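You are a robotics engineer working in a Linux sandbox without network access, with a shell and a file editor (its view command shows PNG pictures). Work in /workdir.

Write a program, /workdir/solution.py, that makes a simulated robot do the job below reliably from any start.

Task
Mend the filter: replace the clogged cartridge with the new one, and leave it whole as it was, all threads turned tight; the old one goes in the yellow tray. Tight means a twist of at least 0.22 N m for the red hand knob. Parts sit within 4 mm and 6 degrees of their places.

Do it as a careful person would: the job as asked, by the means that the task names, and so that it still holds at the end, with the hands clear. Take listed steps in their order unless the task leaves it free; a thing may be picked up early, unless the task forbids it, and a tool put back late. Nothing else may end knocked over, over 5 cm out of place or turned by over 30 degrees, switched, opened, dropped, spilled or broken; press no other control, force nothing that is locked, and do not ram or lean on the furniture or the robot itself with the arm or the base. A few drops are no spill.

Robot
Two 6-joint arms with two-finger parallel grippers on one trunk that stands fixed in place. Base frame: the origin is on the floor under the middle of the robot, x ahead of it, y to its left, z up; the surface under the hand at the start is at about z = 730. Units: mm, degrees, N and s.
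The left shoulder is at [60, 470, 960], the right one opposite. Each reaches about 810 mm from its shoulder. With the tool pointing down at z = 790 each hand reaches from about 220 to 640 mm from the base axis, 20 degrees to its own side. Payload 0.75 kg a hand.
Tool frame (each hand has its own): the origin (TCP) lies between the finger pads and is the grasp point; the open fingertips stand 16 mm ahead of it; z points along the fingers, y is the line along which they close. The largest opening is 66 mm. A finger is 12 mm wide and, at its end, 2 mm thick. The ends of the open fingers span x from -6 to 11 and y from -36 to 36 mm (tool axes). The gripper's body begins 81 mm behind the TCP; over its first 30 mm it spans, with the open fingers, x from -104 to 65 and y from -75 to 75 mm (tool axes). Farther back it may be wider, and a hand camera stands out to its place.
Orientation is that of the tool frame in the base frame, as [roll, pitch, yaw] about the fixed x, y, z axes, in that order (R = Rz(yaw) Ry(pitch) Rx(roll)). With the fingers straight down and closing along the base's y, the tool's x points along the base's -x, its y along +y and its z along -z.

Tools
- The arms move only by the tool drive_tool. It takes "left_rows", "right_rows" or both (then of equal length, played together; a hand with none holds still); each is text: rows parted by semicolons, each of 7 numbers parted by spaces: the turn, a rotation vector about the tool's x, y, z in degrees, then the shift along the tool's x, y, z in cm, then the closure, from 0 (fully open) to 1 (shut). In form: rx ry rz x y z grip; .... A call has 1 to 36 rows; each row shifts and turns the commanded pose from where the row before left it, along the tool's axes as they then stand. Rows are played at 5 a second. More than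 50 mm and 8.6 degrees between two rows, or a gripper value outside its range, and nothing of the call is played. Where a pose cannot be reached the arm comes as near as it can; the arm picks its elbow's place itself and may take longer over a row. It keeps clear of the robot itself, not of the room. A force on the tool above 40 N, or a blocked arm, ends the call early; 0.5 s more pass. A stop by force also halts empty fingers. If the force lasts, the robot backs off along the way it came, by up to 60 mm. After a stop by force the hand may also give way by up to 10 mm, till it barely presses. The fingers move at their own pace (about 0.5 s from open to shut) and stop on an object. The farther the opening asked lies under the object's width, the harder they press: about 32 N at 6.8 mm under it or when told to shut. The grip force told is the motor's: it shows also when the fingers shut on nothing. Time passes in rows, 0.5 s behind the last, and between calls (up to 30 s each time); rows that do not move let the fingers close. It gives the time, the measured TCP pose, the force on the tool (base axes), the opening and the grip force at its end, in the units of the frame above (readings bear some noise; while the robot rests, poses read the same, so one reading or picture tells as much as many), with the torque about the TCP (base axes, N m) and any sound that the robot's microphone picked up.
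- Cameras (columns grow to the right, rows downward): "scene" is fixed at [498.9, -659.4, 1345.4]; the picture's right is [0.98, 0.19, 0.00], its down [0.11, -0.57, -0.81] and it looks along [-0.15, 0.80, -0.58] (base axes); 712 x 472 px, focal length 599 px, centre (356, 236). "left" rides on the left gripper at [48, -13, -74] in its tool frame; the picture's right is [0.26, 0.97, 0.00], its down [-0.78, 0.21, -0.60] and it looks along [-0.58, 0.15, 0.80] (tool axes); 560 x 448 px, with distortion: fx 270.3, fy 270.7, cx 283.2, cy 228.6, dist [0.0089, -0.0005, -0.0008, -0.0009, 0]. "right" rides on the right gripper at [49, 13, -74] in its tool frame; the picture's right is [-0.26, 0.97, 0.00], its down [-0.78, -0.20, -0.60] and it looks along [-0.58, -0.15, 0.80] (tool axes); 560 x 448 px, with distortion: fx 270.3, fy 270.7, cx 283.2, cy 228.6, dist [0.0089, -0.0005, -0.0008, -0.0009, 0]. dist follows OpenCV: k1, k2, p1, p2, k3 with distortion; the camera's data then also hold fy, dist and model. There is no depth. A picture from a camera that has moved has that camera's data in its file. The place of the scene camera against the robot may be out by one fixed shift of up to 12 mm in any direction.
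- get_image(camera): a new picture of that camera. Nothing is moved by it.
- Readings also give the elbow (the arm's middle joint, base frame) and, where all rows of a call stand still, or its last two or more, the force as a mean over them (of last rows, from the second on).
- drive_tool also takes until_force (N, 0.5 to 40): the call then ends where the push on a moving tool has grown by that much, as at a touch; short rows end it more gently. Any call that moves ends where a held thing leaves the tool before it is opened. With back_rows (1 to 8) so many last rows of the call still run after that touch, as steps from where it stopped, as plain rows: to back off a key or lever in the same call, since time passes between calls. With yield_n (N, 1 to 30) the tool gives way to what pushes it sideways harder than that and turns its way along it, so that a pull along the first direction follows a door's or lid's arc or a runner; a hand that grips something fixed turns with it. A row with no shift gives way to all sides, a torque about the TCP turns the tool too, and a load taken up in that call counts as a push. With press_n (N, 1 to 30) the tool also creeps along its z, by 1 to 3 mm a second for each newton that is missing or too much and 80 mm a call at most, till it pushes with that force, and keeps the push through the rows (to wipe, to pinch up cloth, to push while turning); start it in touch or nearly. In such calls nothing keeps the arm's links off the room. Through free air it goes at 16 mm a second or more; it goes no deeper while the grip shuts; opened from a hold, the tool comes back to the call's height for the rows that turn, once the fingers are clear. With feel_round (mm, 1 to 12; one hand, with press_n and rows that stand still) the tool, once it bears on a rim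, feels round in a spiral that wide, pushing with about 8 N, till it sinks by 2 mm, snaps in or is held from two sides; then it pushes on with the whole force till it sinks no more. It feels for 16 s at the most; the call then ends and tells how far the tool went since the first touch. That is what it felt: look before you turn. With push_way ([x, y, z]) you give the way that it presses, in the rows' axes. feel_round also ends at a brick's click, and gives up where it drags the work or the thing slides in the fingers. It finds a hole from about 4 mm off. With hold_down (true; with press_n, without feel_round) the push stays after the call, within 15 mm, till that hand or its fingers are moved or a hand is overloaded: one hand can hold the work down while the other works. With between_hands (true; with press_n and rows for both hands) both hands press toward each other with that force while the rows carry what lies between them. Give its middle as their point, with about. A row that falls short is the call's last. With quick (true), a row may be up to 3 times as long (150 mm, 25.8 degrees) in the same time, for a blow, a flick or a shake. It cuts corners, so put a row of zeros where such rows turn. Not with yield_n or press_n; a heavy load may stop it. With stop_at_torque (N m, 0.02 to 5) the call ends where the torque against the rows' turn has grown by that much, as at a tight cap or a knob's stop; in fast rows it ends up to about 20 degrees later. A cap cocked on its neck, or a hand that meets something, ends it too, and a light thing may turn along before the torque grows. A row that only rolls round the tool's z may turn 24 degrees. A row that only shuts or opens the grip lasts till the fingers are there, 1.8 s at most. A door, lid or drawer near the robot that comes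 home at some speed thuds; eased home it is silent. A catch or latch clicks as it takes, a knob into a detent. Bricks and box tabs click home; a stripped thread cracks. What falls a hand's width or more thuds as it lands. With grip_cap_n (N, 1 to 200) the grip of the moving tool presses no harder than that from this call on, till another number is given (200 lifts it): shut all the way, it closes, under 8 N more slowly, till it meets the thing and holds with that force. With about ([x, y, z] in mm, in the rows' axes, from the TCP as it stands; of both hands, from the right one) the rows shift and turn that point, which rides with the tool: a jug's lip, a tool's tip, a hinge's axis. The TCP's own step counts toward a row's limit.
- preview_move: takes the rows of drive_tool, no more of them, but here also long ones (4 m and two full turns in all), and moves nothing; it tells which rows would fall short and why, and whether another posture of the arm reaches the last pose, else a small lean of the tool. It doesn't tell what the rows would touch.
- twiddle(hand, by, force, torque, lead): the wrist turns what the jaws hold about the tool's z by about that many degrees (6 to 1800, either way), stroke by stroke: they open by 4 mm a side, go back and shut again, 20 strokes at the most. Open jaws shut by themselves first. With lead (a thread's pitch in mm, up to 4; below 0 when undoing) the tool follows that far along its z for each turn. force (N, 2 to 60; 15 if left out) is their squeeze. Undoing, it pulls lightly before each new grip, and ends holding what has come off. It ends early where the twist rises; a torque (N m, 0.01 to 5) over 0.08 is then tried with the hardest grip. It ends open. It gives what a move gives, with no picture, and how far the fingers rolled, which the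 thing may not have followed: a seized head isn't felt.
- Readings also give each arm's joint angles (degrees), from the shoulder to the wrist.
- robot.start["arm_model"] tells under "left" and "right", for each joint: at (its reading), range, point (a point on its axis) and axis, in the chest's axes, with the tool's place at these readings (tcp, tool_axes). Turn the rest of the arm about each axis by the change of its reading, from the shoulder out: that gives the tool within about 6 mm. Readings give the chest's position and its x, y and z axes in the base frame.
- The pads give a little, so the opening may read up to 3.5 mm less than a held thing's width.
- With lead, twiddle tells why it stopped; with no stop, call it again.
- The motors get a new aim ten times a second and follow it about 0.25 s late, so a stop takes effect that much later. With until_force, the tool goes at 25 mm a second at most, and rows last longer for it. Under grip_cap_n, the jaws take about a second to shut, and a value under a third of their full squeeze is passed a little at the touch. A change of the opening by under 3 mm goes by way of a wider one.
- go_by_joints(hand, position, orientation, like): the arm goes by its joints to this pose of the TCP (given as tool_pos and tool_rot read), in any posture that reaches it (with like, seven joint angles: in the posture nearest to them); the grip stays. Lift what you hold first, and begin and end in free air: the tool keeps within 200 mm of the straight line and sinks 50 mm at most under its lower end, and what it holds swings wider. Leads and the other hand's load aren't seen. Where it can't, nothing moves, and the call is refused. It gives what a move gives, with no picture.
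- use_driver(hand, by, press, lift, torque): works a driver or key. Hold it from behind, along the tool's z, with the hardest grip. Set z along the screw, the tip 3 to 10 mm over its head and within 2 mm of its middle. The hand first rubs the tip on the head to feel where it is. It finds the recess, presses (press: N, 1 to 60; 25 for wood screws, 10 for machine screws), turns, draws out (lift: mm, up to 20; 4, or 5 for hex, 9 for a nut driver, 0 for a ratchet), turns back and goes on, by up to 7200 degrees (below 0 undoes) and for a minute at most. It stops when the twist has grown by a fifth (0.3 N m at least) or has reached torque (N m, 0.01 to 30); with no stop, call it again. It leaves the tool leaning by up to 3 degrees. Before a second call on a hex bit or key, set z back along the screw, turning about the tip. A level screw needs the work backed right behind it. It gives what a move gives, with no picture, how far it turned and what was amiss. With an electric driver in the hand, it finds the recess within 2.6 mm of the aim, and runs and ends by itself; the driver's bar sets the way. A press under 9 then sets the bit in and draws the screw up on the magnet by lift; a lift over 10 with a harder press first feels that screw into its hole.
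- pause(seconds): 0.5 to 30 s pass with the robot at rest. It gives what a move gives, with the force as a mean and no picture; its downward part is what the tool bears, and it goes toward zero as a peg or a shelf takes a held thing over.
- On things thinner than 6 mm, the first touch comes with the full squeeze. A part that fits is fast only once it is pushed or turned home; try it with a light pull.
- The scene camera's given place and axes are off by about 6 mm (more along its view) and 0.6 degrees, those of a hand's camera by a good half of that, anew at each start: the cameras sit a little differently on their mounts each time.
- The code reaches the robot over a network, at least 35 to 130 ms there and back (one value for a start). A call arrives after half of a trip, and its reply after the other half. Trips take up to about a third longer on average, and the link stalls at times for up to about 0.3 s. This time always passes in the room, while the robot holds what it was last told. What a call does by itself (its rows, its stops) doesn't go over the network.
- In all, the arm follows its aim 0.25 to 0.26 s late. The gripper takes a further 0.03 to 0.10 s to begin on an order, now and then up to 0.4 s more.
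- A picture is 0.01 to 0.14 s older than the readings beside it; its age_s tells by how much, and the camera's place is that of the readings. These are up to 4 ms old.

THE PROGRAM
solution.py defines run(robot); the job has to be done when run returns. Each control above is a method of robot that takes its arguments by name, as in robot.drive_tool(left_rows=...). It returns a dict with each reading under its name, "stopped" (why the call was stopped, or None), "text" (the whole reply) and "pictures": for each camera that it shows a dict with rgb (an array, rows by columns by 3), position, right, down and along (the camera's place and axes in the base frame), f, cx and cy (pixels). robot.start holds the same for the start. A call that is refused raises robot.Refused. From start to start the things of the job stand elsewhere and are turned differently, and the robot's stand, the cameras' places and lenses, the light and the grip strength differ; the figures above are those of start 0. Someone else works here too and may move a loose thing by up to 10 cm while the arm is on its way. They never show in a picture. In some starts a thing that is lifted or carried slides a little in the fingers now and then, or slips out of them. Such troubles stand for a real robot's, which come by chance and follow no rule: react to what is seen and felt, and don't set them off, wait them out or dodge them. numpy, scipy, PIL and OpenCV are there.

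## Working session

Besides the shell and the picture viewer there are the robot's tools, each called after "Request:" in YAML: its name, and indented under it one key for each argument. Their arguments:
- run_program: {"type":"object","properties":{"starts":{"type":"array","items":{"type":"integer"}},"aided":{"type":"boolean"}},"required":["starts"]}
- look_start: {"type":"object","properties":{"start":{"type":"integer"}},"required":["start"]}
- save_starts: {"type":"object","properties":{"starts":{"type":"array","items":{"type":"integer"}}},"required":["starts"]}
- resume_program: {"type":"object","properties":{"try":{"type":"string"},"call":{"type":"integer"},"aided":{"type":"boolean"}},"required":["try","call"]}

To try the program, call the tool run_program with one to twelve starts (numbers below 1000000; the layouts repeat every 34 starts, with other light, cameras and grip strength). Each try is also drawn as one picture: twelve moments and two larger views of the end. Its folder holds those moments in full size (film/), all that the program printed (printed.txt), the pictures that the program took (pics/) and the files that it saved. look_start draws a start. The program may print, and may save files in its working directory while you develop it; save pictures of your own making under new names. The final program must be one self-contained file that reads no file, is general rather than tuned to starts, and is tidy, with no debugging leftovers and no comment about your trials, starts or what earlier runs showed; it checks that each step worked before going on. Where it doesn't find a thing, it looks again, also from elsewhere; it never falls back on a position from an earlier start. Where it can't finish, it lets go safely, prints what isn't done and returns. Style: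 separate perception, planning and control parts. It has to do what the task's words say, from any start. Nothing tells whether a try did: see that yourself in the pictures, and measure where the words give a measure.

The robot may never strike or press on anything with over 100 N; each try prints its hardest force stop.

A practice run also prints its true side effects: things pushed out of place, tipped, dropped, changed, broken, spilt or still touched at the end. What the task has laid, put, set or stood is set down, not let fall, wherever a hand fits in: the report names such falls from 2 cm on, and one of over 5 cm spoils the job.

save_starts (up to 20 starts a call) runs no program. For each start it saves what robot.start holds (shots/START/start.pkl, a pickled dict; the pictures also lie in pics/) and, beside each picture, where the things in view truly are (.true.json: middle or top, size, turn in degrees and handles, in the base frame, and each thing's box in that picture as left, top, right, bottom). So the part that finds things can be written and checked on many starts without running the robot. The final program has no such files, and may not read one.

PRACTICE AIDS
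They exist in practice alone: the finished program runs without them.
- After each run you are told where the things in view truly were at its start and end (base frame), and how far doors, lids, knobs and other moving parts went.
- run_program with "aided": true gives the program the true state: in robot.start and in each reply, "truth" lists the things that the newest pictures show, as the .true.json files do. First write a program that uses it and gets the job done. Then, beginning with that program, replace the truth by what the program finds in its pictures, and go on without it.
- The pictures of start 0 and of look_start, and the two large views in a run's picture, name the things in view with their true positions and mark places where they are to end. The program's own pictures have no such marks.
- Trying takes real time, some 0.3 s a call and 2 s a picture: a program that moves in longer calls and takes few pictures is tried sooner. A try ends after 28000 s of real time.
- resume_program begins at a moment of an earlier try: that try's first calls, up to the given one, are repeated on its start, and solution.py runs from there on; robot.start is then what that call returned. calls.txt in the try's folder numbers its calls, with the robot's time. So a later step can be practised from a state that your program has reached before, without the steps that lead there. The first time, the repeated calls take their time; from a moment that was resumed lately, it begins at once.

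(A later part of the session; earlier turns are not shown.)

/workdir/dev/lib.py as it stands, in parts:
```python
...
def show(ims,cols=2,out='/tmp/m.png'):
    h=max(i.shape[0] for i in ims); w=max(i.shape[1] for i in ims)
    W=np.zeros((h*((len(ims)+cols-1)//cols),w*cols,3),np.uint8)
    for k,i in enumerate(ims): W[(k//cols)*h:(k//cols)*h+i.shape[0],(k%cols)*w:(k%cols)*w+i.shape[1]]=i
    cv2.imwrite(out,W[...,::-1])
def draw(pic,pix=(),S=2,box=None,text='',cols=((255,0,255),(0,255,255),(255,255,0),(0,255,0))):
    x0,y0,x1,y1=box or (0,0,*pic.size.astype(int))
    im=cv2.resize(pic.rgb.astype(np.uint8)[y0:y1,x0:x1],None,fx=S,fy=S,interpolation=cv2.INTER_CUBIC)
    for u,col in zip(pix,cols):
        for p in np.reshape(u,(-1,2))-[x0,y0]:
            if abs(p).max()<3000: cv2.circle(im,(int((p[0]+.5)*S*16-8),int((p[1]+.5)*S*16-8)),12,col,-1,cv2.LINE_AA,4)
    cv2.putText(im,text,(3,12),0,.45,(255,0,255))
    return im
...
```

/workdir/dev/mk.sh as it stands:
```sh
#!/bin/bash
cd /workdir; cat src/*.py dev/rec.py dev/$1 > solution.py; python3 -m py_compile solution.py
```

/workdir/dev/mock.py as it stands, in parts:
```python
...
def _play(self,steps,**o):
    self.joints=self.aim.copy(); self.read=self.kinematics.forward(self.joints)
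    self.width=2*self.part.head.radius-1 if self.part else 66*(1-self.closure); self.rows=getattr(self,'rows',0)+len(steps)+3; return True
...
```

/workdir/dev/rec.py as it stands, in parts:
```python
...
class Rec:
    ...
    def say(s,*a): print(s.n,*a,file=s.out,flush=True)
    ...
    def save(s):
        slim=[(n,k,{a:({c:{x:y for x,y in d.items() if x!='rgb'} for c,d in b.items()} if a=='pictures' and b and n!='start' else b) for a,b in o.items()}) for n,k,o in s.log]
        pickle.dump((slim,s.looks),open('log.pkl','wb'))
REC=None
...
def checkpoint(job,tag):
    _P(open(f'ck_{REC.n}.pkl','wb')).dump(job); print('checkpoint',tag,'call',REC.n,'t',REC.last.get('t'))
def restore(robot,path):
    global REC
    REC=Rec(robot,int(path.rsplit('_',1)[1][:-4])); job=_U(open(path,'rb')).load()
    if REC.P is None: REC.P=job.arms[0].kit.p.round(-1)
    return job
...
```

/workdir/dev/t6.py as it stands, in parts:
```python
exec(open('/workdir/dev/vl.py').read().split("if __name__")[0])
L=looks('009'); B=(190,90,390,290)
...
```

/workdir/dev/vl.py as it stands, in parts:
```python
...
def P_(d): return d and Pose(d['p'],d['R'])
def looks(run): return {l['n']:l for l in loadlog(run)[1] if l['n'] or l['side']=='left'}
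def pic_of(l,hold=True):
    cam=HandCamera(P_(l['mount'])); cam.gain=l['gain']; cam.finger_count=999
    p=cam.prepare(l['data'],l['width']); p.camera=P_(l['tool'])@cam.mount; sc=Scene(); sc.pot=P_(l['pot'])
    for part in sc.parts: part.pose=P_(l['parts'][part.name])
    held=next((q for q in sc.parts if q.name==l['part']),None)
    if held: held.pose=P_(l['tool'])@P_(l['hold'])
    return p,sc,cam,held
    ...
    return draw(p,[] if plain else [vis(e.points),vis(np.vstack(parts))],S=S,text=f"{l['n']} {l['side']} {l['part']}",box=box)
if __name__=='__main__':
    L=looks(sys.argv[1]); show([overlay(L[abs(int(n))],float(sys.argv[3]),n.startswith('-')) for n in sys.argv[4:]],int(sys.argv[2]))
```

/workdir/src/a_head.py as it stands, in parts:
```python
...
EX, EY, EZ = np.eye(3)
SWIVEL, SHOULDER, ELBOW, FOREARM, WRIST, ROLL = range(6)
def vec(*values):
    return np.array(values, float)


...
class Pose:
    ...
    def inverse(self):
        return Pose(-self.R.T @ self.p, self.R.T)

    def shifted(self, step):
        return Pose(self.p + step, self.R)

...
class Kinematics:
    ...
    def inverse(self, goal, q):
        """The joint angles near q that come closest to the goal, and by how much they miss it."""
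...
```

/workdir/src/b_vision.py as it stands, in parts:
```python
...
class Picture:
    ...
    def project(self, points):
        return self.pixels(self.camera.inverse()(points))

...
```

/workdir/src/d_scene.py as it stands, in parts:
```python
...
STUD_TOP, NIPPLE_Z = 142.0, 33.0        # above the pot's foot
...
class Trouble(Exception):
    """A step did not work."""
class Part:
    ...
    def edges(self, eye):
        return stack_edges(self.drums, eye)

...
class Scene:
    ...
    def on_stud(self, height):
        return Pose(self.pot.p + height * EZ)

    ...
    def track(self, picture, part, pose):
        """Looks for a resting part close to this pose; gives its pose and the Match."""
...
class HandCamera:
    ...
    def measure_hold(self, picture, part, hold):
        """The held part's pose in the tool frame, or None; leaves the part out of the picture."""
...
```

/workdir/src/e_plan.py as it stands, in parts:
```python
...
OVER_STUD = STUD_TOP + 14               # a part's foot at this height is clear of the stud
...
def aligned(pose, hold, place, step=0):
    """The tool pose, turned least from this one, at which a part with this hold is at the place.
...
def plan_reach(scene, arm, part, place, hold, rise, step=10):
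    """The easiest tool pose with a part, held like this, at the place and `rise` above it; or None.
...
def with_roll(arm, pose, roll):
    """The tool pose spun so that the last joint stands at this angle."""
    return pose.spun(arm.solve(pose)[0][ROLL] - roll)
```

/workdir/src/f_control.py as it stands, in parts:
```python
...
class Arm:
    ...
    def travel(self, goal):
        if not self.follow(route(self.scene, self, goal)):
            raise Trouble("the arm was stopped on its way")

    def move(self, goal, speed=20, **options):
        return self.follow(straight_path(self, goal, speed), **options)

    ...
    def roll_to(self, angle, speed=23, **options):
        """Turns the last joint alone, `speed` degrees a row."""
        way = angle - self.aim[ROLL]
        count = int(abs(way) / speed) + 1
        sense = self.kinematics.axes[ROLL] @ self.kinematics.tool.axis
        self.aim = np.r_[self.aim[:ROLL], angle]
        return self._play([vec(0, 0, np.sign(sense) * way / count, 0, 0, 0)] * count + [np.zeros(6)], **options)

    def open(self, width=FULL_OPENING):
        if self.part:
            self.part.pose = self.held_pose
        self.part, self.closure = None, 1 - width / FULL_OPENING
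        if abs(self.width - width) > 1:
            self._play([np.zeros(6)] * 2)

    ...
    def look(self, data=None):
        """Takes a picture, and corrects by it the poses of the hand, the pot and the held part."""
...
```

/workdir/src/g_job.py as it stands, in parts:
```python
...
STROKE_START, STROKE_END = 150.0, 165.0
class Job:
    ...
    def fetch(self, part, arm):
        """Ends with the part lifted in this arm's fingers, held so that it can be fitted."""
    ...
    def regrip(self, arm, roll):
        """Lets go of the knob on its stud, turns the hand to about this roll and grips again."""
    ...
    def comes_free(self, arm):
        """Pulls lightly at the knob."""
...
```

```bash
cd /workdir && cut -c1-230 runs/010*/trace.txt | sed -n '/== fit new/,$p' | grep -v '^ *File\|^    ' | tail -n 110
```

```text
95 l t171.4 r11 p[-121.9  269.7 1032.5] q[  9.8 -21.3 116.6   2.1  84.7 139.8] F[-1.6  0.9  0. ] Tz-0.01 w66.1 tilt[ 0.8 -0.1]  
96 r t177.2 r26 p[  43.8 -200.4  854.3] q[ 44.2  46.4  57.2   4.8  67.2 154.9] F[-0.2 -1.6 -0.6] Tz-0.03 w66.1 tilt[ 3.5 10.8]  
97   look r 1 b70/83 pl12/12 err[ 0.8 -0.9  2.   0.8 -0.1 -0.1] pot[-0.5  0.2] y-0.3 T(0 0 813 y-90 t0) 
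97   find new cartridge True [  50.2 -203.9  785. ] tilt0 y-110 T(50 -204 784 y-153 t0)
98 r t179.7 r9 p[  47.4 -202.4  810.6] q[ 43.9  49.7  60.1   5.8  60.7 153.3] F[ 4.2  3.7 -0.8] Tz-0.01 w66.1 tilt[ 3.9 11.2]  
99   look r 1 b56/58 pl0/0 err[ 0.8 -1.   1.9  0.8 -0.2  0.1] pot[-0.5  0.2] y-0.3 T(0 0 813 y-90 t0) 
99   find new cartridge True [  50.3 -203.6  785.3] tilt0 y-110 T(50 -204 784 y-153 t0)
100 r t181.2 r4 p[  49.4 -203.8  812.6] q[ 43.7  49.6  59.9   5.7  60.9 153.2] F[ 0.3  1.1 -0.2] Tz-0.05 w66.1 tilt[ 4.  11.1]  
101 r t183.0 r3 p[  49.9 -202.   815.6] q[ 43.7  49.7  59.2   5.9  61.4 153.1] F[ 1.6  0.8 -0.1] Tz-0.01 w51.3 tilt[ 4.  11.3]  
101 == lift_off right
102 r t185.2 r8 p[  48.2 -203.8  839. ] q[ 43.7  48.   57.6   5.8  65.6 153.7] F[-3.8 -2.8 -1.3] Tz0.01 w51.3 held[  46.7 -205.7  766.2][0.8 0.5]  
102 == set_down right [  40. -150.  742.]
103 r t187.4 r7 p[  40.9 -149.6  861.3] q[ 47.5  57.8  34.5   6.2  78.5 148.7] F[-1.6 -2.1 -0.7] Tz-0.03 w51.3 held[  40.9 -151.1  788.5][-0.2  0.1]  
104   look r 1 b89/94 pl30/35 err[ 1.  -1.   2.   1.   0.8  0.1] pot[-0.5  0.4] y-0.1 T(0 0 813 y-90 t0) hold[-1.2  0.2  1.7] lean12.0,0.1 mid[  41.3 -149.4  830.8] T(41 -150 830 y-143 t0)
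105 r t190.2 r10 p[  41.5 -146.6  815.8] q[ 47.6  60.   39.    6.6  71.4 147.9] F[-3.4 -5.5  7.8] Tz-0.00 w51.3 held[  42.  -146.9  742.8][-0.3 -0.4]  
105 == release right
106 r t192.2 r2 p[  41.4 -146.6  815.7] q[ 47.6  60.   39.1   6.6  71.4 147.9] F[3.7 5.  0.3] Tz-0.01 w66.1 tilt[ 2.4 12.2]  
107 r t194.6 r8 p[  41.9 -147.5  854.5] q[ 47.6  58.6  34.4   6.2  77.9 148.6] F[ 0.  -0.2 -0.9] Tz0.01 w66.1 tilt[ 2.3 11.8]  
108   look r 1 b99/104 pl30/35 err[ 0.9 -1.   2.   0.9  0.4 -0. ] pot[-0.5  0.4] y-0.2 T(0 0 813 y-90 t0) 
108   find new cartridge True [  41.3 -148.5  785.1] tilt0 y-100 T(41 -149 784 y-143 t0)
108 == pick left new cartridge 
108 == park right
110 r t203.2 r37 p[-120.8 -571.1 1036.1] q[  11.4  -21.7  116.5   -0.2   85.  -120.8] F[-0.3 -0.6  1.3] Tz0.02 w66.1 tilt[1.2 0.9]  
111 l t207.8 r20 p[  44.7 -143.   845.7] q[ 46.6  55.5  42.    6.5  72.  156.5] F[ 5.6 -6.4  0.3] Tz-0.02 w66.1 tilt[  3.7 -10. ]  
112   look l 1 b82/90 pl58/64 err[ 1.  -2.3 -0.3 -1.7 -6.5  0. ] pot[-0.7  0.1] y-0.2 T(0 0 813 y-90 t0) 
112   find new cartridge True [  40.7 -150.   785.3] tilt0 y110 T(41 -149 784 y-143 t0)
113 l t210.4 r8 p[  42.8 -149.4  808.9] q[ 46.6  59.   42.4   7.3  69.  154.8] F[-0.3 -0.4 -0.8] Tz0.02 w66.1 tilt[  3.9 -10.7]  
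114   look l 1 b66/72 pl40/64 err[ 0.8 -2.2 -0.2 -1.5 -5.7 -0.3] pot[-0.5  0.1] y-0.1 T(0 0 813 y-90 t0) 
114   find new cartridge True [  41.5 -149.1  785.2] tilt0 y110 T(41 -149 784 y-143 t0)
115 l t211.9 r4 p[  39.8 -146.7  802.9] q[ 46.7  58.5  44.4   7.5  67.7 154.7] F[ 8.2 -9.8 -2.1] Tz-0.00 w66.1 tilt[  3.5 -10.8]  
116 l t213.3 r4 p[  40.9 -147.7  813.2] q[ 46.8  57.9  43.7   7.1  68.7 154.7] F[ 6.8 -6.7 -0.9] Tz0.03 w66.1 tilt[  3.9 -10.8]  
117 l t214.7 r3 p[  40.6 -148.5  813.2] q[ 46.8  57.8  44.    7.1  68.3 154.8] F[ 0.2 -1.6 -0.2] Tz-0.01 w51.3 tilt[  4.1 -11. ]  
117 == lift_off left
118 l t216.9 r8 p[  41.7 -148.9  841. ] q[ 46.8  56.7  40.7   6.8  72.8 155.5] F[-2.8  3.8 -1.2] Tz-0.02 w51.3 held[  42.1 -149.5  770.5][-0.1 -0.2]  
118 == thread_on left
119 l t220.5 r15 p[ -2.4   0.3 975. ] q[ 38.5  17.2  84.1   6.9  67.7 156.6] F[ 4.5 -2.6  1.2] Tz0.01 w51.3 held[ -0.9  -1.6 904.5][-0.9  0.9]  
120   look l 1 b119/143 pl20/20 err[ 1.1 -2.1 -0.2  0.2 -2.9 -0.8] pot[-0.7  0.3] y-0.5 T(0 0 813 y-90 t0) hold[1.2 0.2 0. ] lean11.8,0.2 mid[  0.2   1.6 946.3] T(0 2 946 y-133 t1)
121 l t222.7 r7 p[ -2.2   0.3 961.9] q[ 38.7  17.9  85.6   7.4  65.6 156.6] F[ 1.3 -1.1  0. ] Tz-0.00 w51.3 held[ -0.9  -1.8 891.2][-0.7  0.8]  
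122   look l 1 b113/139 pl18/18 err[ 1.1 -2.1 -0.2  0.  -2.7 -0.6] pot[-0.8  0.4] y-0.5 T(0 0 813 y-90 t0) hold[1.1 0.3 0.1] lean11.8,0.7 mid[ -1.4  -0.9 933.8] T(-1 -1 933 y-133 t1)
123 l t224.2 r4 p[ -1.1   1.8 961.9] q[ 38.7  17.9  85.5   6.9  65.7 156.6] F[ 3.7 -2.8  1.6] Tz-0.01 w51.3 held[  0.9   0.5 891.1][-1.4  0.2]  
124 l t225.5 r4 p[ -1.4   1.6 961.9] q[ 38.7  17.9  85.5   7.   65.7 156.6] F[ 0.2 -0.4 -1.4] Tz0.00 w51.3 held[  0.5   0.2 891.1][-1.3  0.3]  
125 l t226.9 r4 p[ -1.6   1.8 961.9] q[ 38.6  17.9  85.6   7.1  65.7 156.5] F[-1.4  0.  -1. ] Tz0.05 w51.3 held[  0.2   0.3 891.1][-1.2  0.3]  
126 l t228.3 r4 p[ -2.5   0.9 962.1] q[ 38.6  17.8  85.7   7.6  65.7 156.3] F[ 1.4 -1.5 -0.3] Tz0.02 w51.3 held[ -1.   -1.  891.3][-0.9  0.7]  
127 l t229.7 r4 p[ -2.6   1.  962. ] q[ 38.6  17.8  85.7   7.6  65.6 156.4] F[ 3.5 -2.5  0.8] Tz0.02 w51.3 held[ -1.1  -0.9 891.2][-0.9  0.7]  
128 l t231.1 r4 p[ -2.4   1.  961.8] q[ 38.6  17.8  85.7   7.6  65.6 156.3] F[ 1.6 -3.1  0.7] Tz0.00 w51.3 held[ -0.9  -0.9 891. ][-0.9  0.7]  
129 l t232.8 r6 p[ -1.7   1.3 949.1] q[ 38.7  19.3  85.8   7.2  65.3 156.3] F[ 1.3 -0.3  3.3] Tz-0.00 w51.3 held[ -1.1   0.7 878.3][-0.2 -0.4]  
130 l t236.8 r17 p[  0.9   1.9 833.8] q[ 38.4  28.5  94.9   9.   46.9 152.9] F[-1.9  3.6 10.9] Tz0.00 w51.3 held[  1.7   1.2 763. ][-0.4 -0.3]  
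130 == release left
131 l t239.2 r2 p[  0.6   1.5 833.9] q[ 38.4  28.5  95.    9.3  46.9 152.7] F[ 1.8 -1.3 -0.2] Tz-0.00 w66.1 tilt[  5.5 -10.4]  
132 l t241.4 r8 p[ -0.7   5.4 878.8] q[ 38.2  23.8  93.1   8.1  53.6 154.1] F[-2.2  1.5 -2.6] Tz-0.02 w66.1 tilt[  5.6 -10. ]  
133   look l 1 b108/131 pl7/7 err[ 0.9 -2.  -0.8 -0.7 -3.2 -0.6] pot[-0.8  0.4] y-0.5 T(0 0 813 y-90 t0) 
133   find new cartridge True [ -0.5  -0.8 805.4] tilt0 y117 T(0 -1 804 y-134 t0)
133 == fit hood
133 == fetch hood left
133 == pick left hood 
133 == park right
134 l t244.5 r12 p[ -78.9 -148.8  848.1] q[ 55.   39.8  71.4  11.7  61.4 130.3] F[-1.1  3.8 -1.3] Tz-0.02 w66.1 tilt[ -2.2 -11.2]  
135   look l 1 b114/129 pl42/42 err[ 0.4 -2.2 -0.6 -2.1 -4.3 -1.1] pot[-0.8  0.4] y-0.2 T(0 0 813 y-90 t0) 
135   find hood True [ -79.6 -150.6  781.7] tilt0 y79 T(-79 -151 780 y-110 t0)
136 l t246.8 r8 p[ -77.3 -150.6  817. ] q[ 54.8  43.   71.8  12.2  58.2 129.2] F[ 2.6 -2.4  0.5] Tz-0.01 w66.1 tilt[ -2.1 -11.5]  
137   look l 1 b93/109 pl41/42 err[ 0.3 -2.1 -0.7 -2.2 -4.5 -1. ] pot[-0.7  0.2] y-0.1 T(0 0 813 y-90 t0) 
137   find hood True [ -79.4 -150.7  781.3] tilt0 y79 T(-79 -151 780 y-110 t0)
138 l t248.3 r4 p[ -78.5 -151.1  817.5] q[ 54.8  43.1  71.7  12.6  58.5 129.2] F[ 0.4 -0.5 -0.9] Tz-0.02 w66.1 tilt[ -2.6 -11.7]  
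139 l t249.7 r3 p[ -78.8 -151.1  817.6] q[ 54.8  43.1  71.6  12.7  58.6 129. ] F[ 1.7 -2.4  0. ] Tz0.06 w38.0 tilt[ -2.7 -11.6]  
139 == lift_off left
140 l t251.9 r8 p[ -79.5 -150.3  841.1] q[ 54.8  41.3  70.   12.1  62.6 129.9] F[ 2.5 -4.2 -1.7] Tz-0.02 w38.0 held[ -80.5 -149.2  766.3][ 0.8 -0.6]  
140 == thread_on left
141 l t255.7 r16 p[ -0.2  -2.3 977.1] q[ 37.2  20.   79.4  10.4  72.9 135.6] F[ 2.3 -2.4 -1.2] Tz-0.01 w38.0 held[ -0.   -2.7 902.3][-0.2  0.5]  
142   look l 1 b151/182 pl7/28 err[ 1.4 -2.2 -0.  -0.6 -2.7 -1.6] pot[-0.7  0.2] y-0.1 T(0 0 813 y-90 t0) hold[-0.1  0.2 -1.2] lean11.8,0.5 mid[  1.6   0.  940.2] T(2 1 939 y-89 t1)
143 l t258.6 r11 p[ -1.3  -0.7 908. ] q[ 37.   23.   88.4  12.6  60.8 131.7] F[ 0.7 -0.8 -1.5] Tz0.02 w38.0 held[ -0.9  -1.2 833.2][-0.5  0.7]  
144   look l 1 b124/146 pl10/13 err[ 1.2 -2.1 -0.5 -0.8 -2.8 -1.8] pot[-0.7  0.2] y-0.1 T(0 0 813 y-90 t0) hold[-0.1  0.3 -1.3] lean11.5,0.7 mid[ -1.4  -1.1 871.5] T(-1 -1 870 y-90 t1)
145 l t260.1 r4 p[ -0.1  -0.6 907.7] q[ 37.   22.9  88.5  12.2  60.5 131.8] F[ 2.5 -1.5 -0.3] Tz0.00 w38.0 held[  1.2  -1.5 833. ][-1.2  1. ]  
146 l t261.9 r6 p[ -1.4   0.1 893.2] q[ 37.   24.7  88.5  12.4  60.3 131.6] F[-1.   1.9 -1. ] Tz-0.01 w38.0 held[ -1.8   0.3 818.4][0.1 0.1]  
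147 l t263.8 r7 p[  0.   -1.1 872.1] q[ 36.9  26.4  90.1  13.   56.6 131. ] F[ 0.   0.3 10.5] Tz0.01 w38.3 held[ -0.   -1.4 797.3][-0.2  0.5]  
147 == release left
148 l t265.8 r2 p[ -0.2  -1.5 872.2] q[ 36.9  26.4  90.1  13.3  56.5 130.7] F[-0.1  0.   0.6] Tz0.03 w66.1 tilt[  1.3 -12. ]  
149 l t267.8 r7 p[ -2.9  -2.1 907.6] q[ 37.1  23.3  87.9  12.8  61.6 132.2] F[ 0.9 -0.9 -0.3] Tz0.01 w66.1 tilt[  1.2 -12.2]  
150   look l 1 b145/177 pl15/15 err[ 1.3 -2.1 -0.5 -1.  -3.1 -1.9] pot[-1.1  0.2] y-0.4 T(0 0 813 y-90 t0) 
150   find hood True [ -0.9  -1.4 836.2] tilt0 y97 T(0 -1 834 y-90 t0)
150 == start_knob
150 == fetch knob left
150 == pick left knob 
150 == park right
151 l t271.6 r15 p[-38.  119.6 797.7] q[ 30.2  23.1 112.3   3.1  45.6 144.5] F[-1.1  1.3 -1.2] Tz-0.05 w66.1 tilt[ 0.1 -0.2]  
152   look l 1 b69/85 pl9/15 err[ 1.  -1.7 -1.4 -0.1 -2.9 -1.7] pot[-1.1  0.2] y-0.4 T(0 0 813 y-90 t0) 
152   find knob True [-41.  119.3 752.9] tilt0 y80 T(-40 119 754 y-11 t0)
153 l t274.1 r9 p[-41.1 119.2 761.6] q[ 30.9  27.9 113.5   2.7  39.7 146.1] F[-0.6  0.1 -0.7] Tz0.01 w66.1 tilt[-0.   0.1]  
154   look l 1 b54/72 pl5/13 err[ 0.7 -1.7 -1.5 -0.1 -3.9 -1.5] pot[-1.1  0.2] y-0.4 T(0 0 813 y-90 t0) 
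154   find knob True [-40.7 119.6 753.3] tilt0 y79 T(-40 119 754 y-11 t0)
155 l t275.6 r3 p[-40.9 117.7 762. ] q[ 30.9  27.9 113.5   2.9  39.5 145.9] F[-0.2 -0.3  0.3] Tz0.04 w36.8 tilt[-0.  -0.3]  
155 == lift_off left
156 l t277.8 r8 p[-39.8 116.8 793.9] q[ 30.9  23.1 113.3   2.7  43.8 146. ] F[-0.7  0.2 -0.8] Tz-0.01 w36.8 held[-40.4 118.1 773.2][-0.4  0.5]  
156 == thread_on left
157 l t281.4 r15 p[ -1.1  -1.4 916.3] q[ 40.8  28.1  77.1   1.7  75.5 165.3] F[ 1.1 -0.4 -1. ] Tz-0.01 w36.8 held[ -2.1   0.  895.6][ 0.2 -0.3]  
158   look l 1 b121/128 pl15/16 err[ 1.  -2.5 -0.3 -0.4 -2.4 -0.1] pot[-0.6  0.3] y-0.0 T(0 0 813 y-90 t0) hold[-1.   0.2  0. ] lean0.0,-0.3 mid[ -2.    0.7 909.7] T(-1 0 909 y-2 t0)
159 l t283.0 r4 p[ -1.6  -0.3 907.3] q[ 40.6  28.7  78.4   2.2  73.7 163.4] F[-1.3  0.5 -0.4] Tz-0.02 w36.8 held[ -2.2   0.3 887.3][-0.3  0.3]  
160   look l 1 b118/123 pl15/16 err[ 0.9 -2.4 -0.4 -0.2 -2.2 -0.1] pot[-0.6  0.3] y0.1 T(0 0 813 y-90 t0) hold[-1.3  0.1  0.5] lean0.5,-0.6 mid[ -2.3   0.9 898.8] T(-1 -1 899 y-4 t0)
161 l t284.6 r4 p[  1.1   0.1 907.8] q[ 40.6  28.6  78.3   1.8  73.2 164.1] F[-0.9  0.  -1.6] Tz-0.04 w36.8 held[  0.4   1.1 887.3][-0.5  0.2]  
162 l t286.0 r4 p[  1.7  -0.9 910.2] q[ 40.6  28.6  77.9   2.   73.5 163.7] F[ 4.1 -3.7  0.1] Tz-0.01 w36.8 held[  1.   -0.  889.7][-0.5  0.4]  
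163 l t287.4 r4 p[  0.4  -0.3 910.2] q[ 40.6  28.5  78.    2.1  73.8 163.7] F[-2.8  2.6 -1.7] Tz0.02 w36.8 held[ -0.4   0.6 889.7][-0.1  0.3]  
164 l t288.7 r4 p[  0.2  -0.6 910.5] q[ 40.6  28.5  77.9   2.2  73.9 163.7] F[-1.5  1.3 -1.3] Tz0.00 w36.8 held[ -0.6   0.3 890. ][-0.1  0.3]  
165 l t290.2 r4 p[  1.5  -1.7 910.8] q[ 40.6  28.5  77.9   2.2  73.4 163.8] F[-2.7  2.  -1.3] Tz-0.01 w36.8 held[  0.8  -0.9 890.3][-0.4  0.7]  
166 l t291.6 r4 p[  0.9  -1.6 910.8] q[ 40.6  28.6  77.8   2.3  73.7 163.7] F[ 1.3 -1.  -0.1] Tz0.04 w36.8 held[  0.2  -0.8 890.3][-0.2  0.6]  
167 l t293.3 r6 p[  0.9  -2.2 904.3] q[ 40.7  29.5  77.5   2.2  73.7 163.8] F[-5.3  5.3 10.1] Tz0.03 w36.8 held[ -0.   -1.2 883.8][0.2 0.1]  
168 l t297.2 r16 p[ -1.2  -4.4 904.4] q[  40.9   29.5   77.5    2.4   73.9 -164.3] F[-2.9  1.8  8.2] Tz-0.05 w36.8 held[ -2.6  -4.2 883.9][0.4 0.6]  
168 == comes_free left
169 l t298.5 r4 p[  0.2  -2.7 907.8] q[  40.8   29.    77.7    2.2   73.7 -164.5] F[ 5.6 -6.3 -0.7] Tz0.04 w36.8 held[ -1.   -2.5 887.3][-0.1  0.7]  
169 Traceback (most recent call last):
<run_path>.Trouble: the knob does not take the thread
```

```bash
cd /workdir && cat > dev/e6.py <<'E'
def run(robot):
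    job=restore(robot,'/workdir/runs/010_start33/ck_150.pkl')
    arm,knob,scene=job.near,job.scene.knob,job.scene
    try:
        job.fetch(knob,arm)
        plan = plan_reach(scene, arm, knob, scene.on_stud(knob.seat), arm.hold, OVER_STUD - knob.seat)
        pose = with_roll(arm, plan.pose, STROKE_END)
        tool_at=lambda h: aligned(pose, arm.hold, scene.on_stud(h))
        arm.travel(tool_at(OVER_STUD)); arm.look()
        arm.move(tool_at(STUD_TOP+4).shifted((1.5,-2,0)),12); arm.look()
        REC.say('feel')
        arm._play([np.zeros(6)]*3,press_n=6,feel_round=5)
        arm._play([np.zeros(6)]*3)
        arm.look()
        arm.aim=arm.joints+arm.sag
        arm.roll_to(-STROKE_END,press_n=4)
        arm._play([np.zeros(6)]*3)
        arm.look()
        arm.aim=arm.joints+arm.sag
        if job.comes_free(arm): raise Trouble('no thread')
        knob.fitted=True
        checkpoint(job,'started')
        for k in range(10):
            job.regrip(arm,STROKE_START)
            checkpoint(job,'regripped')
            if not arm.roll_to(-STROKE_END,speed=12,stop_at_torque=0.1): break
        checkpoint(job,'seated')
        for k in range(25):
            arm.roll_to(arm.aim[ROLL]-3)
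            if abs(arm.torque@arm.pose.axis)>0.42 or arm.aim[ROLL]<-168: break
        arm.look()
        for k in range(25):
            arm.roll_to(arm.aim[ROLL]+3)
        arm.look()
    except Exception: REC.say(traceback.format_exc()); print(traceback.format_exc()[-400:])
    finally: REC.save()
E
dev/mk.sh e6.py
```

```text
(no output)
```

Request:
resume_program:
  try: "010_start33"
  call: 150
  aided: true

```text
start 33: the program ran to its end; ended at 311 s after 22 calls; force stops 0; side effects: none; picture: runs/011_start33/film.png
truly, at the start (base frame, mm): new cartridge middle [470.0, -54.0, 784.0], turned -153.0 degrees; filter hood middle [420.0, 150.0, 834.0], turned -90.0 degrees; red hand knob middle [420.0, 150.0, 885.0], turned -90.0 degrees; clogged cartridge middle [420.0, 150.0, 804.0], turned -90.0 degrees; yellow tray top [420.0, 395.0, 746.0], turned -90.0 degrees; yellow tray middle [420.0, 395.0, 757.0], turned -90.0 degrees; dust filter pot middle [420.0, 150.0, 813.0], turned -90.0 degrees; filter kit board middle [410.0, 150.0, 736.0], turned -90.0 degrees
truly, at the end (base frame, mm): new cartridge middle [419.0, 150.0, 804.0], turned -133.0 degrees; filter hood middle [420.0, 150.0, 834.0], turned -77.0 degrees; red hand knob middle [480.0, 3.0, 760.0], turned -3.0 degrees; clogged cartridge middle [423.0, 394.0, 788.0], turned -70.0 degrees; yellow tray top [420.0, 395.0, 746.0], turned -90.0 degrees; dust filter pot middle [420.0, 150.0, 813.0], turned -90.0 degrees; filter kit board middle [410.0, 150.0, 736.0], turned -90.0 degrees; yellow tray middle [420.0, 395.0, 757.0], turned -90.0 degrees; blue mailer left inner wall middle [115.0, -586.0, 731.0], turned to 0.0 degrees (shut 90.0, open 0.0);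 blue mailer left lid wing middle [290.0, -675.0, 731.0], turned to 0.0 degrees (shut 90.0, open 0.0); blue mailer left back ear middle [202.0, -665.0, 731.0], turned to 0.0 degrees (shut 90.0, open 0.0)
truly, parts that move: blue mailer left lid wing turns from 90 (shut) to 0 (open) degrees: 0 at the start, 0 to 0 on the way, 0 at the end; blue mailer left back ear turns from 90 (shut) to 0 (open) degrees: 0 at the start, 0 to 0 on the way, 0 at the end; blue mailer left inner wall turns from 90 (shut) to 0 (open) degrees: 0 at the start, 0 to 0 on the way, 0 at the end
checkpoint started call 169 t 304.3
Traceback (most recent call last):
  File "solution.py", line 1576, in run
    job.regrip(arm,STROKE_START)
    ~~~~~~~~~~^^^^^^^^^^^^^^^^^^
  File "solution.py", line 1513, in g
    try: r=f(self,*a,**k)
           ~^^^^^^^^^^^^^
  File "solution.py", line 1392, in regrip
    raise Trouble("the knob is not to be seen on its stud")
<run_path>.Trouble: the knob is not to be seen on its stud
```

```bash
cd /workdir && cut -c1-330 runs/011*/trace.txt | grep -v '^ *File\|^    ' | tail -n +10
```

```text
155 l t275.4 r4 p[-41.4 119.6 761.7] q[ 31.2  27.5 113.8   1.1  39.3 146.4] F[-0.9  1.2 -1. ] Tz-0.01 w66.1 tilt[0.4 0.1]  
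156 l t276.8 r3 p[-41.5 119.6 761.8] q[ 31.3  27.5 113.7   1.1  39.4 146.5] F[-2.3  1.6 -0.6] Tz-0.03 w36.8 tilt[0.4 0.2]  
156 == lift_off left
157 l t279.0 r8 p[-41.5 119.7 793.1] q[ 31.3  23.  113.4   0.8  44.2 146.7] F[-1.2  0.6 -0.9] Tz-0.00 w36.8 held[-41.5 120.2 771. ][-0.5 -0.2]  
158 l t282.6 r15 p[ -0.7   0.1 917. ] q[ 40.7  28.3  76.3   1.2  76.4 165. ] F[ 0.5 -0.5 -0.7] Tz0.01 w36.8 held[ -1.1   0.6 894.9][ 0.3 -0.3]  
159   look l 1 b121/127 pl18/19 err[ 1.  -2.6 -0.2 -0.2 -2.2  0. ] pot[-0.6  0.2] y-0.1 T(0 0 813 y-90 t0) hold[-0.9  0.2  1.6] lean0.0,-0.0 mid[  0.1   2.2 910.5] T(2 1 910 y-1 t2)
160 l t284.2 r4 p[  0.8  -1.8 908.5] q[ 40.6  29.8  76.3   2.3  75.5 163.4] F[-4.3  2.8 -2.8] Tz0.03 w36.8 held[  0.1  -1.1 886.9][ 0.1 -0.3]  
161   look l 1 b115/123 pl18/21 err[ 1.  -2.5 -0.2 -0.2 -2.2 -0.2] pot[-0.5  0.2] y0.1 T(0 0 813 y-90 t0) hold[-1.   0.2  1.6] lean-0.3,-0.1 mid[  0.   -1.1 898.8] T(2 -3 898 y-2 t1)
161 feel
162 l t295.7 r3 p[  9.8  -8.5 895.2] q[ 40.6  31.   76.7   2.   71.3 163.7] F[ 2.2 -0.5  4.1] Tz0.03 w36.8 held[  9.8  -8.3 873.6][-2.1  1.4] {'press_n': 6, 'feel_round': 5} the left tool went since the first touch: [6.5, -5.0, -10.0] | stopped in row 3 (left hand): it sank and bears again, or is held from two sides; the command
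163 l t296.9 r3 p[  9.8  -8.6 895.3] q[ 40.6  31.   76.8   2.1  71.2 163.7] F[ 0.9 -0.2  1.5] Tz0.03 w36.8 held[  9.8  -8.4 873.7][-2.1  1.5]  
164   look l 1 b113/120 pl42/47 err[ 0.9 -2.4 -0.4 -0.3 -2.4  0.1] pot[-0.5  0.5] y0.0 T(0 0 813 y-90 t0) hold[ 0.5  0.4 -0.8] lean2.2,-0.2 mid[  9.7  -9.5 888.4] T(10 -10 886 y-2 t12)
165 l t300.8 r16 p[  9.8 -10.8 897.9] q[  40.7   30.7   76.9    2.1   70.8 -164.8] F[ 1.4 -1.5  2.7] Tz0.02 w36.8 held[ 10.1 -11.7 878.7][-0.1  0.9] {'press_n': 4} 
166 l t302.0 r3 p[  9.9 -10.7 896.8] q[  40.7   30.8   76.8    2.2   70.8 -164.8] F[-0.8 -0.3  2.1] Tz0.02 w36.8 held[ 10.2 -11.6 877.6][-0.1  0.9]  
167   look l 1 b41/54 pl41/42 err[ 1.  -2.3 -0.6 -0.3 -2.9 -0.3] pot[-0.1  0.6] y-0.1 T(0 0 813 y-90 t0) hold[ 1.1  0.4 -1.8] lean3.6,-0.3 mid[ 10.5 -11.9 890.2] T(10 -12 888 y31 t16)
167 == comes_free left
168 l t303.5 r4 p[ 10.3 -11.  895. ] q[  40.7   30.8   77.2    2.1   70.2 -165. ] F[ 6.3 -4.4  1.4] Tz0.01 w36.8 held[ 10.7 -11.9 876.8][1.  0.4]  
169 l t304.3 r1 p[ 12.1 -11.4 894.2] q[  40.7   30.7   77.4    1.8   69.5 -164.9] F[ 4.7 -3.9 10.1] Tz-0.01 w36.8 held[ 12.7 -12.4 876. ][0.4 0.6]  
169 == regrip left 150.0
170 l t306.7 r2 p[ 12.  -11.7 894.3] q[  40.7   30.7   77.5    1.9   69.3 -164.9] F[ 0.7 -0.7  0.1] Tz0.01 w51.9 tilt[ 3. -2.]  heard: thud
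171 l t310.4 r16 p[ 10.5 -10.4 891.9] q[ 40.7  30.9  77.7   2.   69.6 158.7] F[-1.7  1.   0.2] Tz0.06 w51.9 tilt[ 2.5 -1.7]  
172   look l 1 b116/129 pl41/45 err[ 0.9 -2.3 -0.4 -0.3 -3.   0.2] pot[-0.4  0.3] y-0.0 T(0 0 813 y-90 t0) 
172   find knob False [ 12.5 -12.6 888. ] tilt1 y119 T(60 -147 760 y-3 t90)
172 Traceback (most recent call last):
<run_path>.Trouble: the knob is not to be seen on its stud
```

```bash
cd /workdir && python3 dev/vl.py 010 3 1.15 -120 -142 -144 -150 -158 160
```

```text
(no output)
```

View /tmp/m.png

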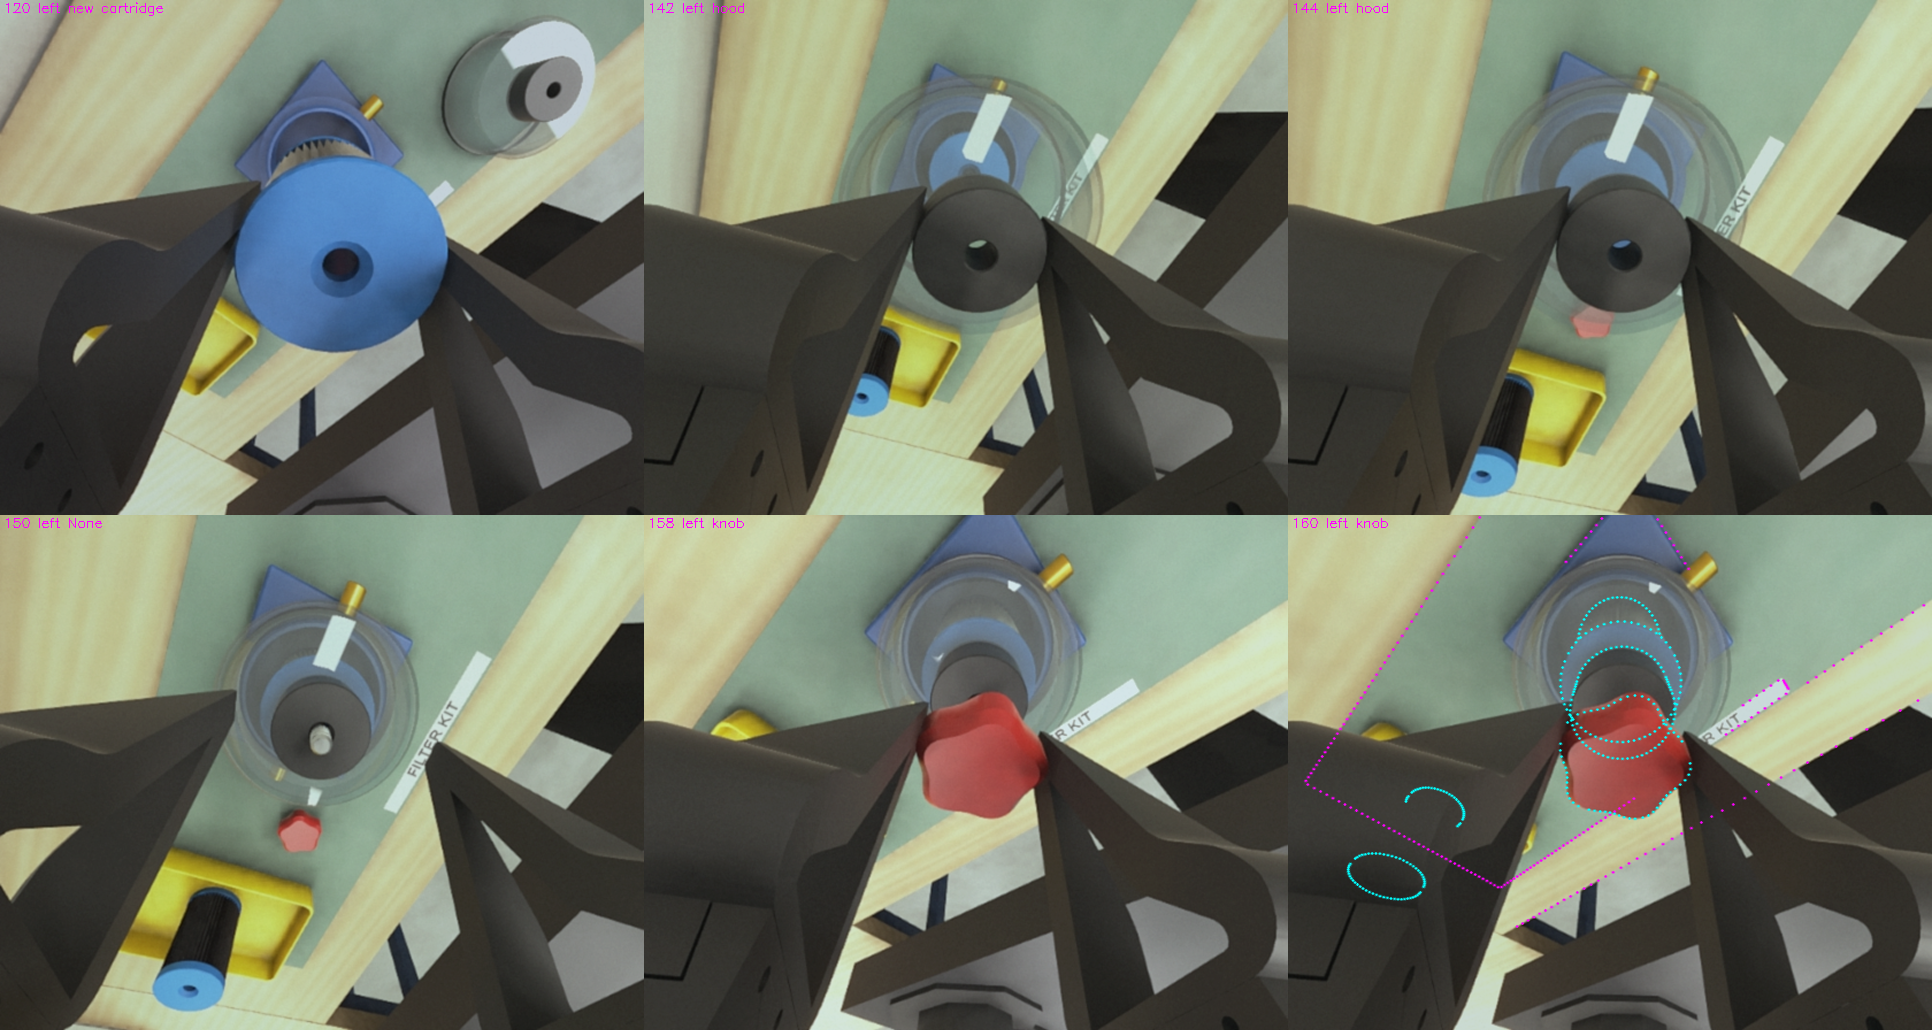

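```bash
cd /workdir && cat > /tmp/k4.py <<'E'
exec(open('/workdir/dev/vl.py').read().split("if __name__")[0])
ims=[]
for run,ns in (('010',(150,158,160)),('011',(159,161,164,172)),('009',(70,72))):
  L=looks(run)
  for n in ns:
    l=L[n]; p,sc,cam,held=pic_of(l); tool=P_(l['tool'])
    if held: h=cam.measure_hold(p,held,P_(l['hold']))
    T=vec(*l['truth']['filter hood']['centre'])-l['P']
    q,m=sc.track(p,sc.hood,sc.hood.pose)
    d=q(38.5*EZ)-T
    s=f"{run} {n} neck {m.count}/{m.tried} {d} in tool {tool.R.T@d}"
    if held:
        t=l['truth']['red hand knob']; d=(tool@h)(12*EZ)-vec(*t['centre'])+l['P']; s+=f" knob {d} in tool {tool.R.T@d} hold {h(20*EZ)} tilt {t['tilt']}"
    print(s)
    if n in (150,158,161,172):
        c=p.project(q(70*EZ)[None])[0].astype(int); box=(c[0]-75,c[1]-65,c[0]+75,c[1]+95)
        pts=[p.project(q(sc.hood.edges(q.inverse()(p.camera.p)).points))]
        if held: k=tool@h; pts.append(p.project(k(held.edges(k.inverse()(p.camera.p)).points)))
        ims.append(draw(p,pts,S=3.2,box=box,text=str(n)))
show(ims,4)
E
python3 /tmp/k4.py
```

```text
010 150 neck 70/72 [-0.9  -0.38  2.21] in tool [ 0.69  0.98 -2.1 ]
010 158 neck 42/46 [-0.66  0.17  2.74] in tool [-0.51  0.4  -2.75] knob [-1.06  0.77  0.63] in tool [-1.23  0.43 -0.64] hold [-1.04  0.14  0.09] tilt 0
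010 160 neck 39/42 [-0.81  0.3   1.94] in tool [-0.68  0.5  -1.95] knob [-1.29  1.97 -0.28] in tool [-2.36  0.01  0.27] hold [-1.37  0.09  0.58] tilt 0
011 159 neck 45/46 [-0.66  0.15  2.89] in tool [-0.51  0.39 -2.9 ] knob [-1.93  1.22  0.56] in tool [-2.1   0.89 -0.57] hold [-0.91  0.2   1.55] tilt 2
011 161 neck 38/40 [-0.9   0.44  1.93] in tool [-0.87  0.51 -1.93] knob [-1.99  1.9   0.78] in tool [-2.68  0.62 -0.77] hold [-1.03  0.22  1.57] tilt 1
011 164 neck 4/18 [ 0.95 -3.56  2.47] in tool [ 3.58  1.13 -2.36] knob [-0.29  0.61  2.41] in tool [-0.58 -0.13 -2.43] hold [ 0.71  0.3  -0.75] tilt 12
011 172 neck 72/72 [0.14 0.28 1.98] in tool [-0.09 -0.31 -1.98]
009 70 neck 72/72 [-0.29 -0.56  2.09] in tool [ 0.74  0.52 -1.98]
009 72 neck 72/72 [-0.42 -0.32  1.69] in tool [ 0.42  0.52 -1.64]
```

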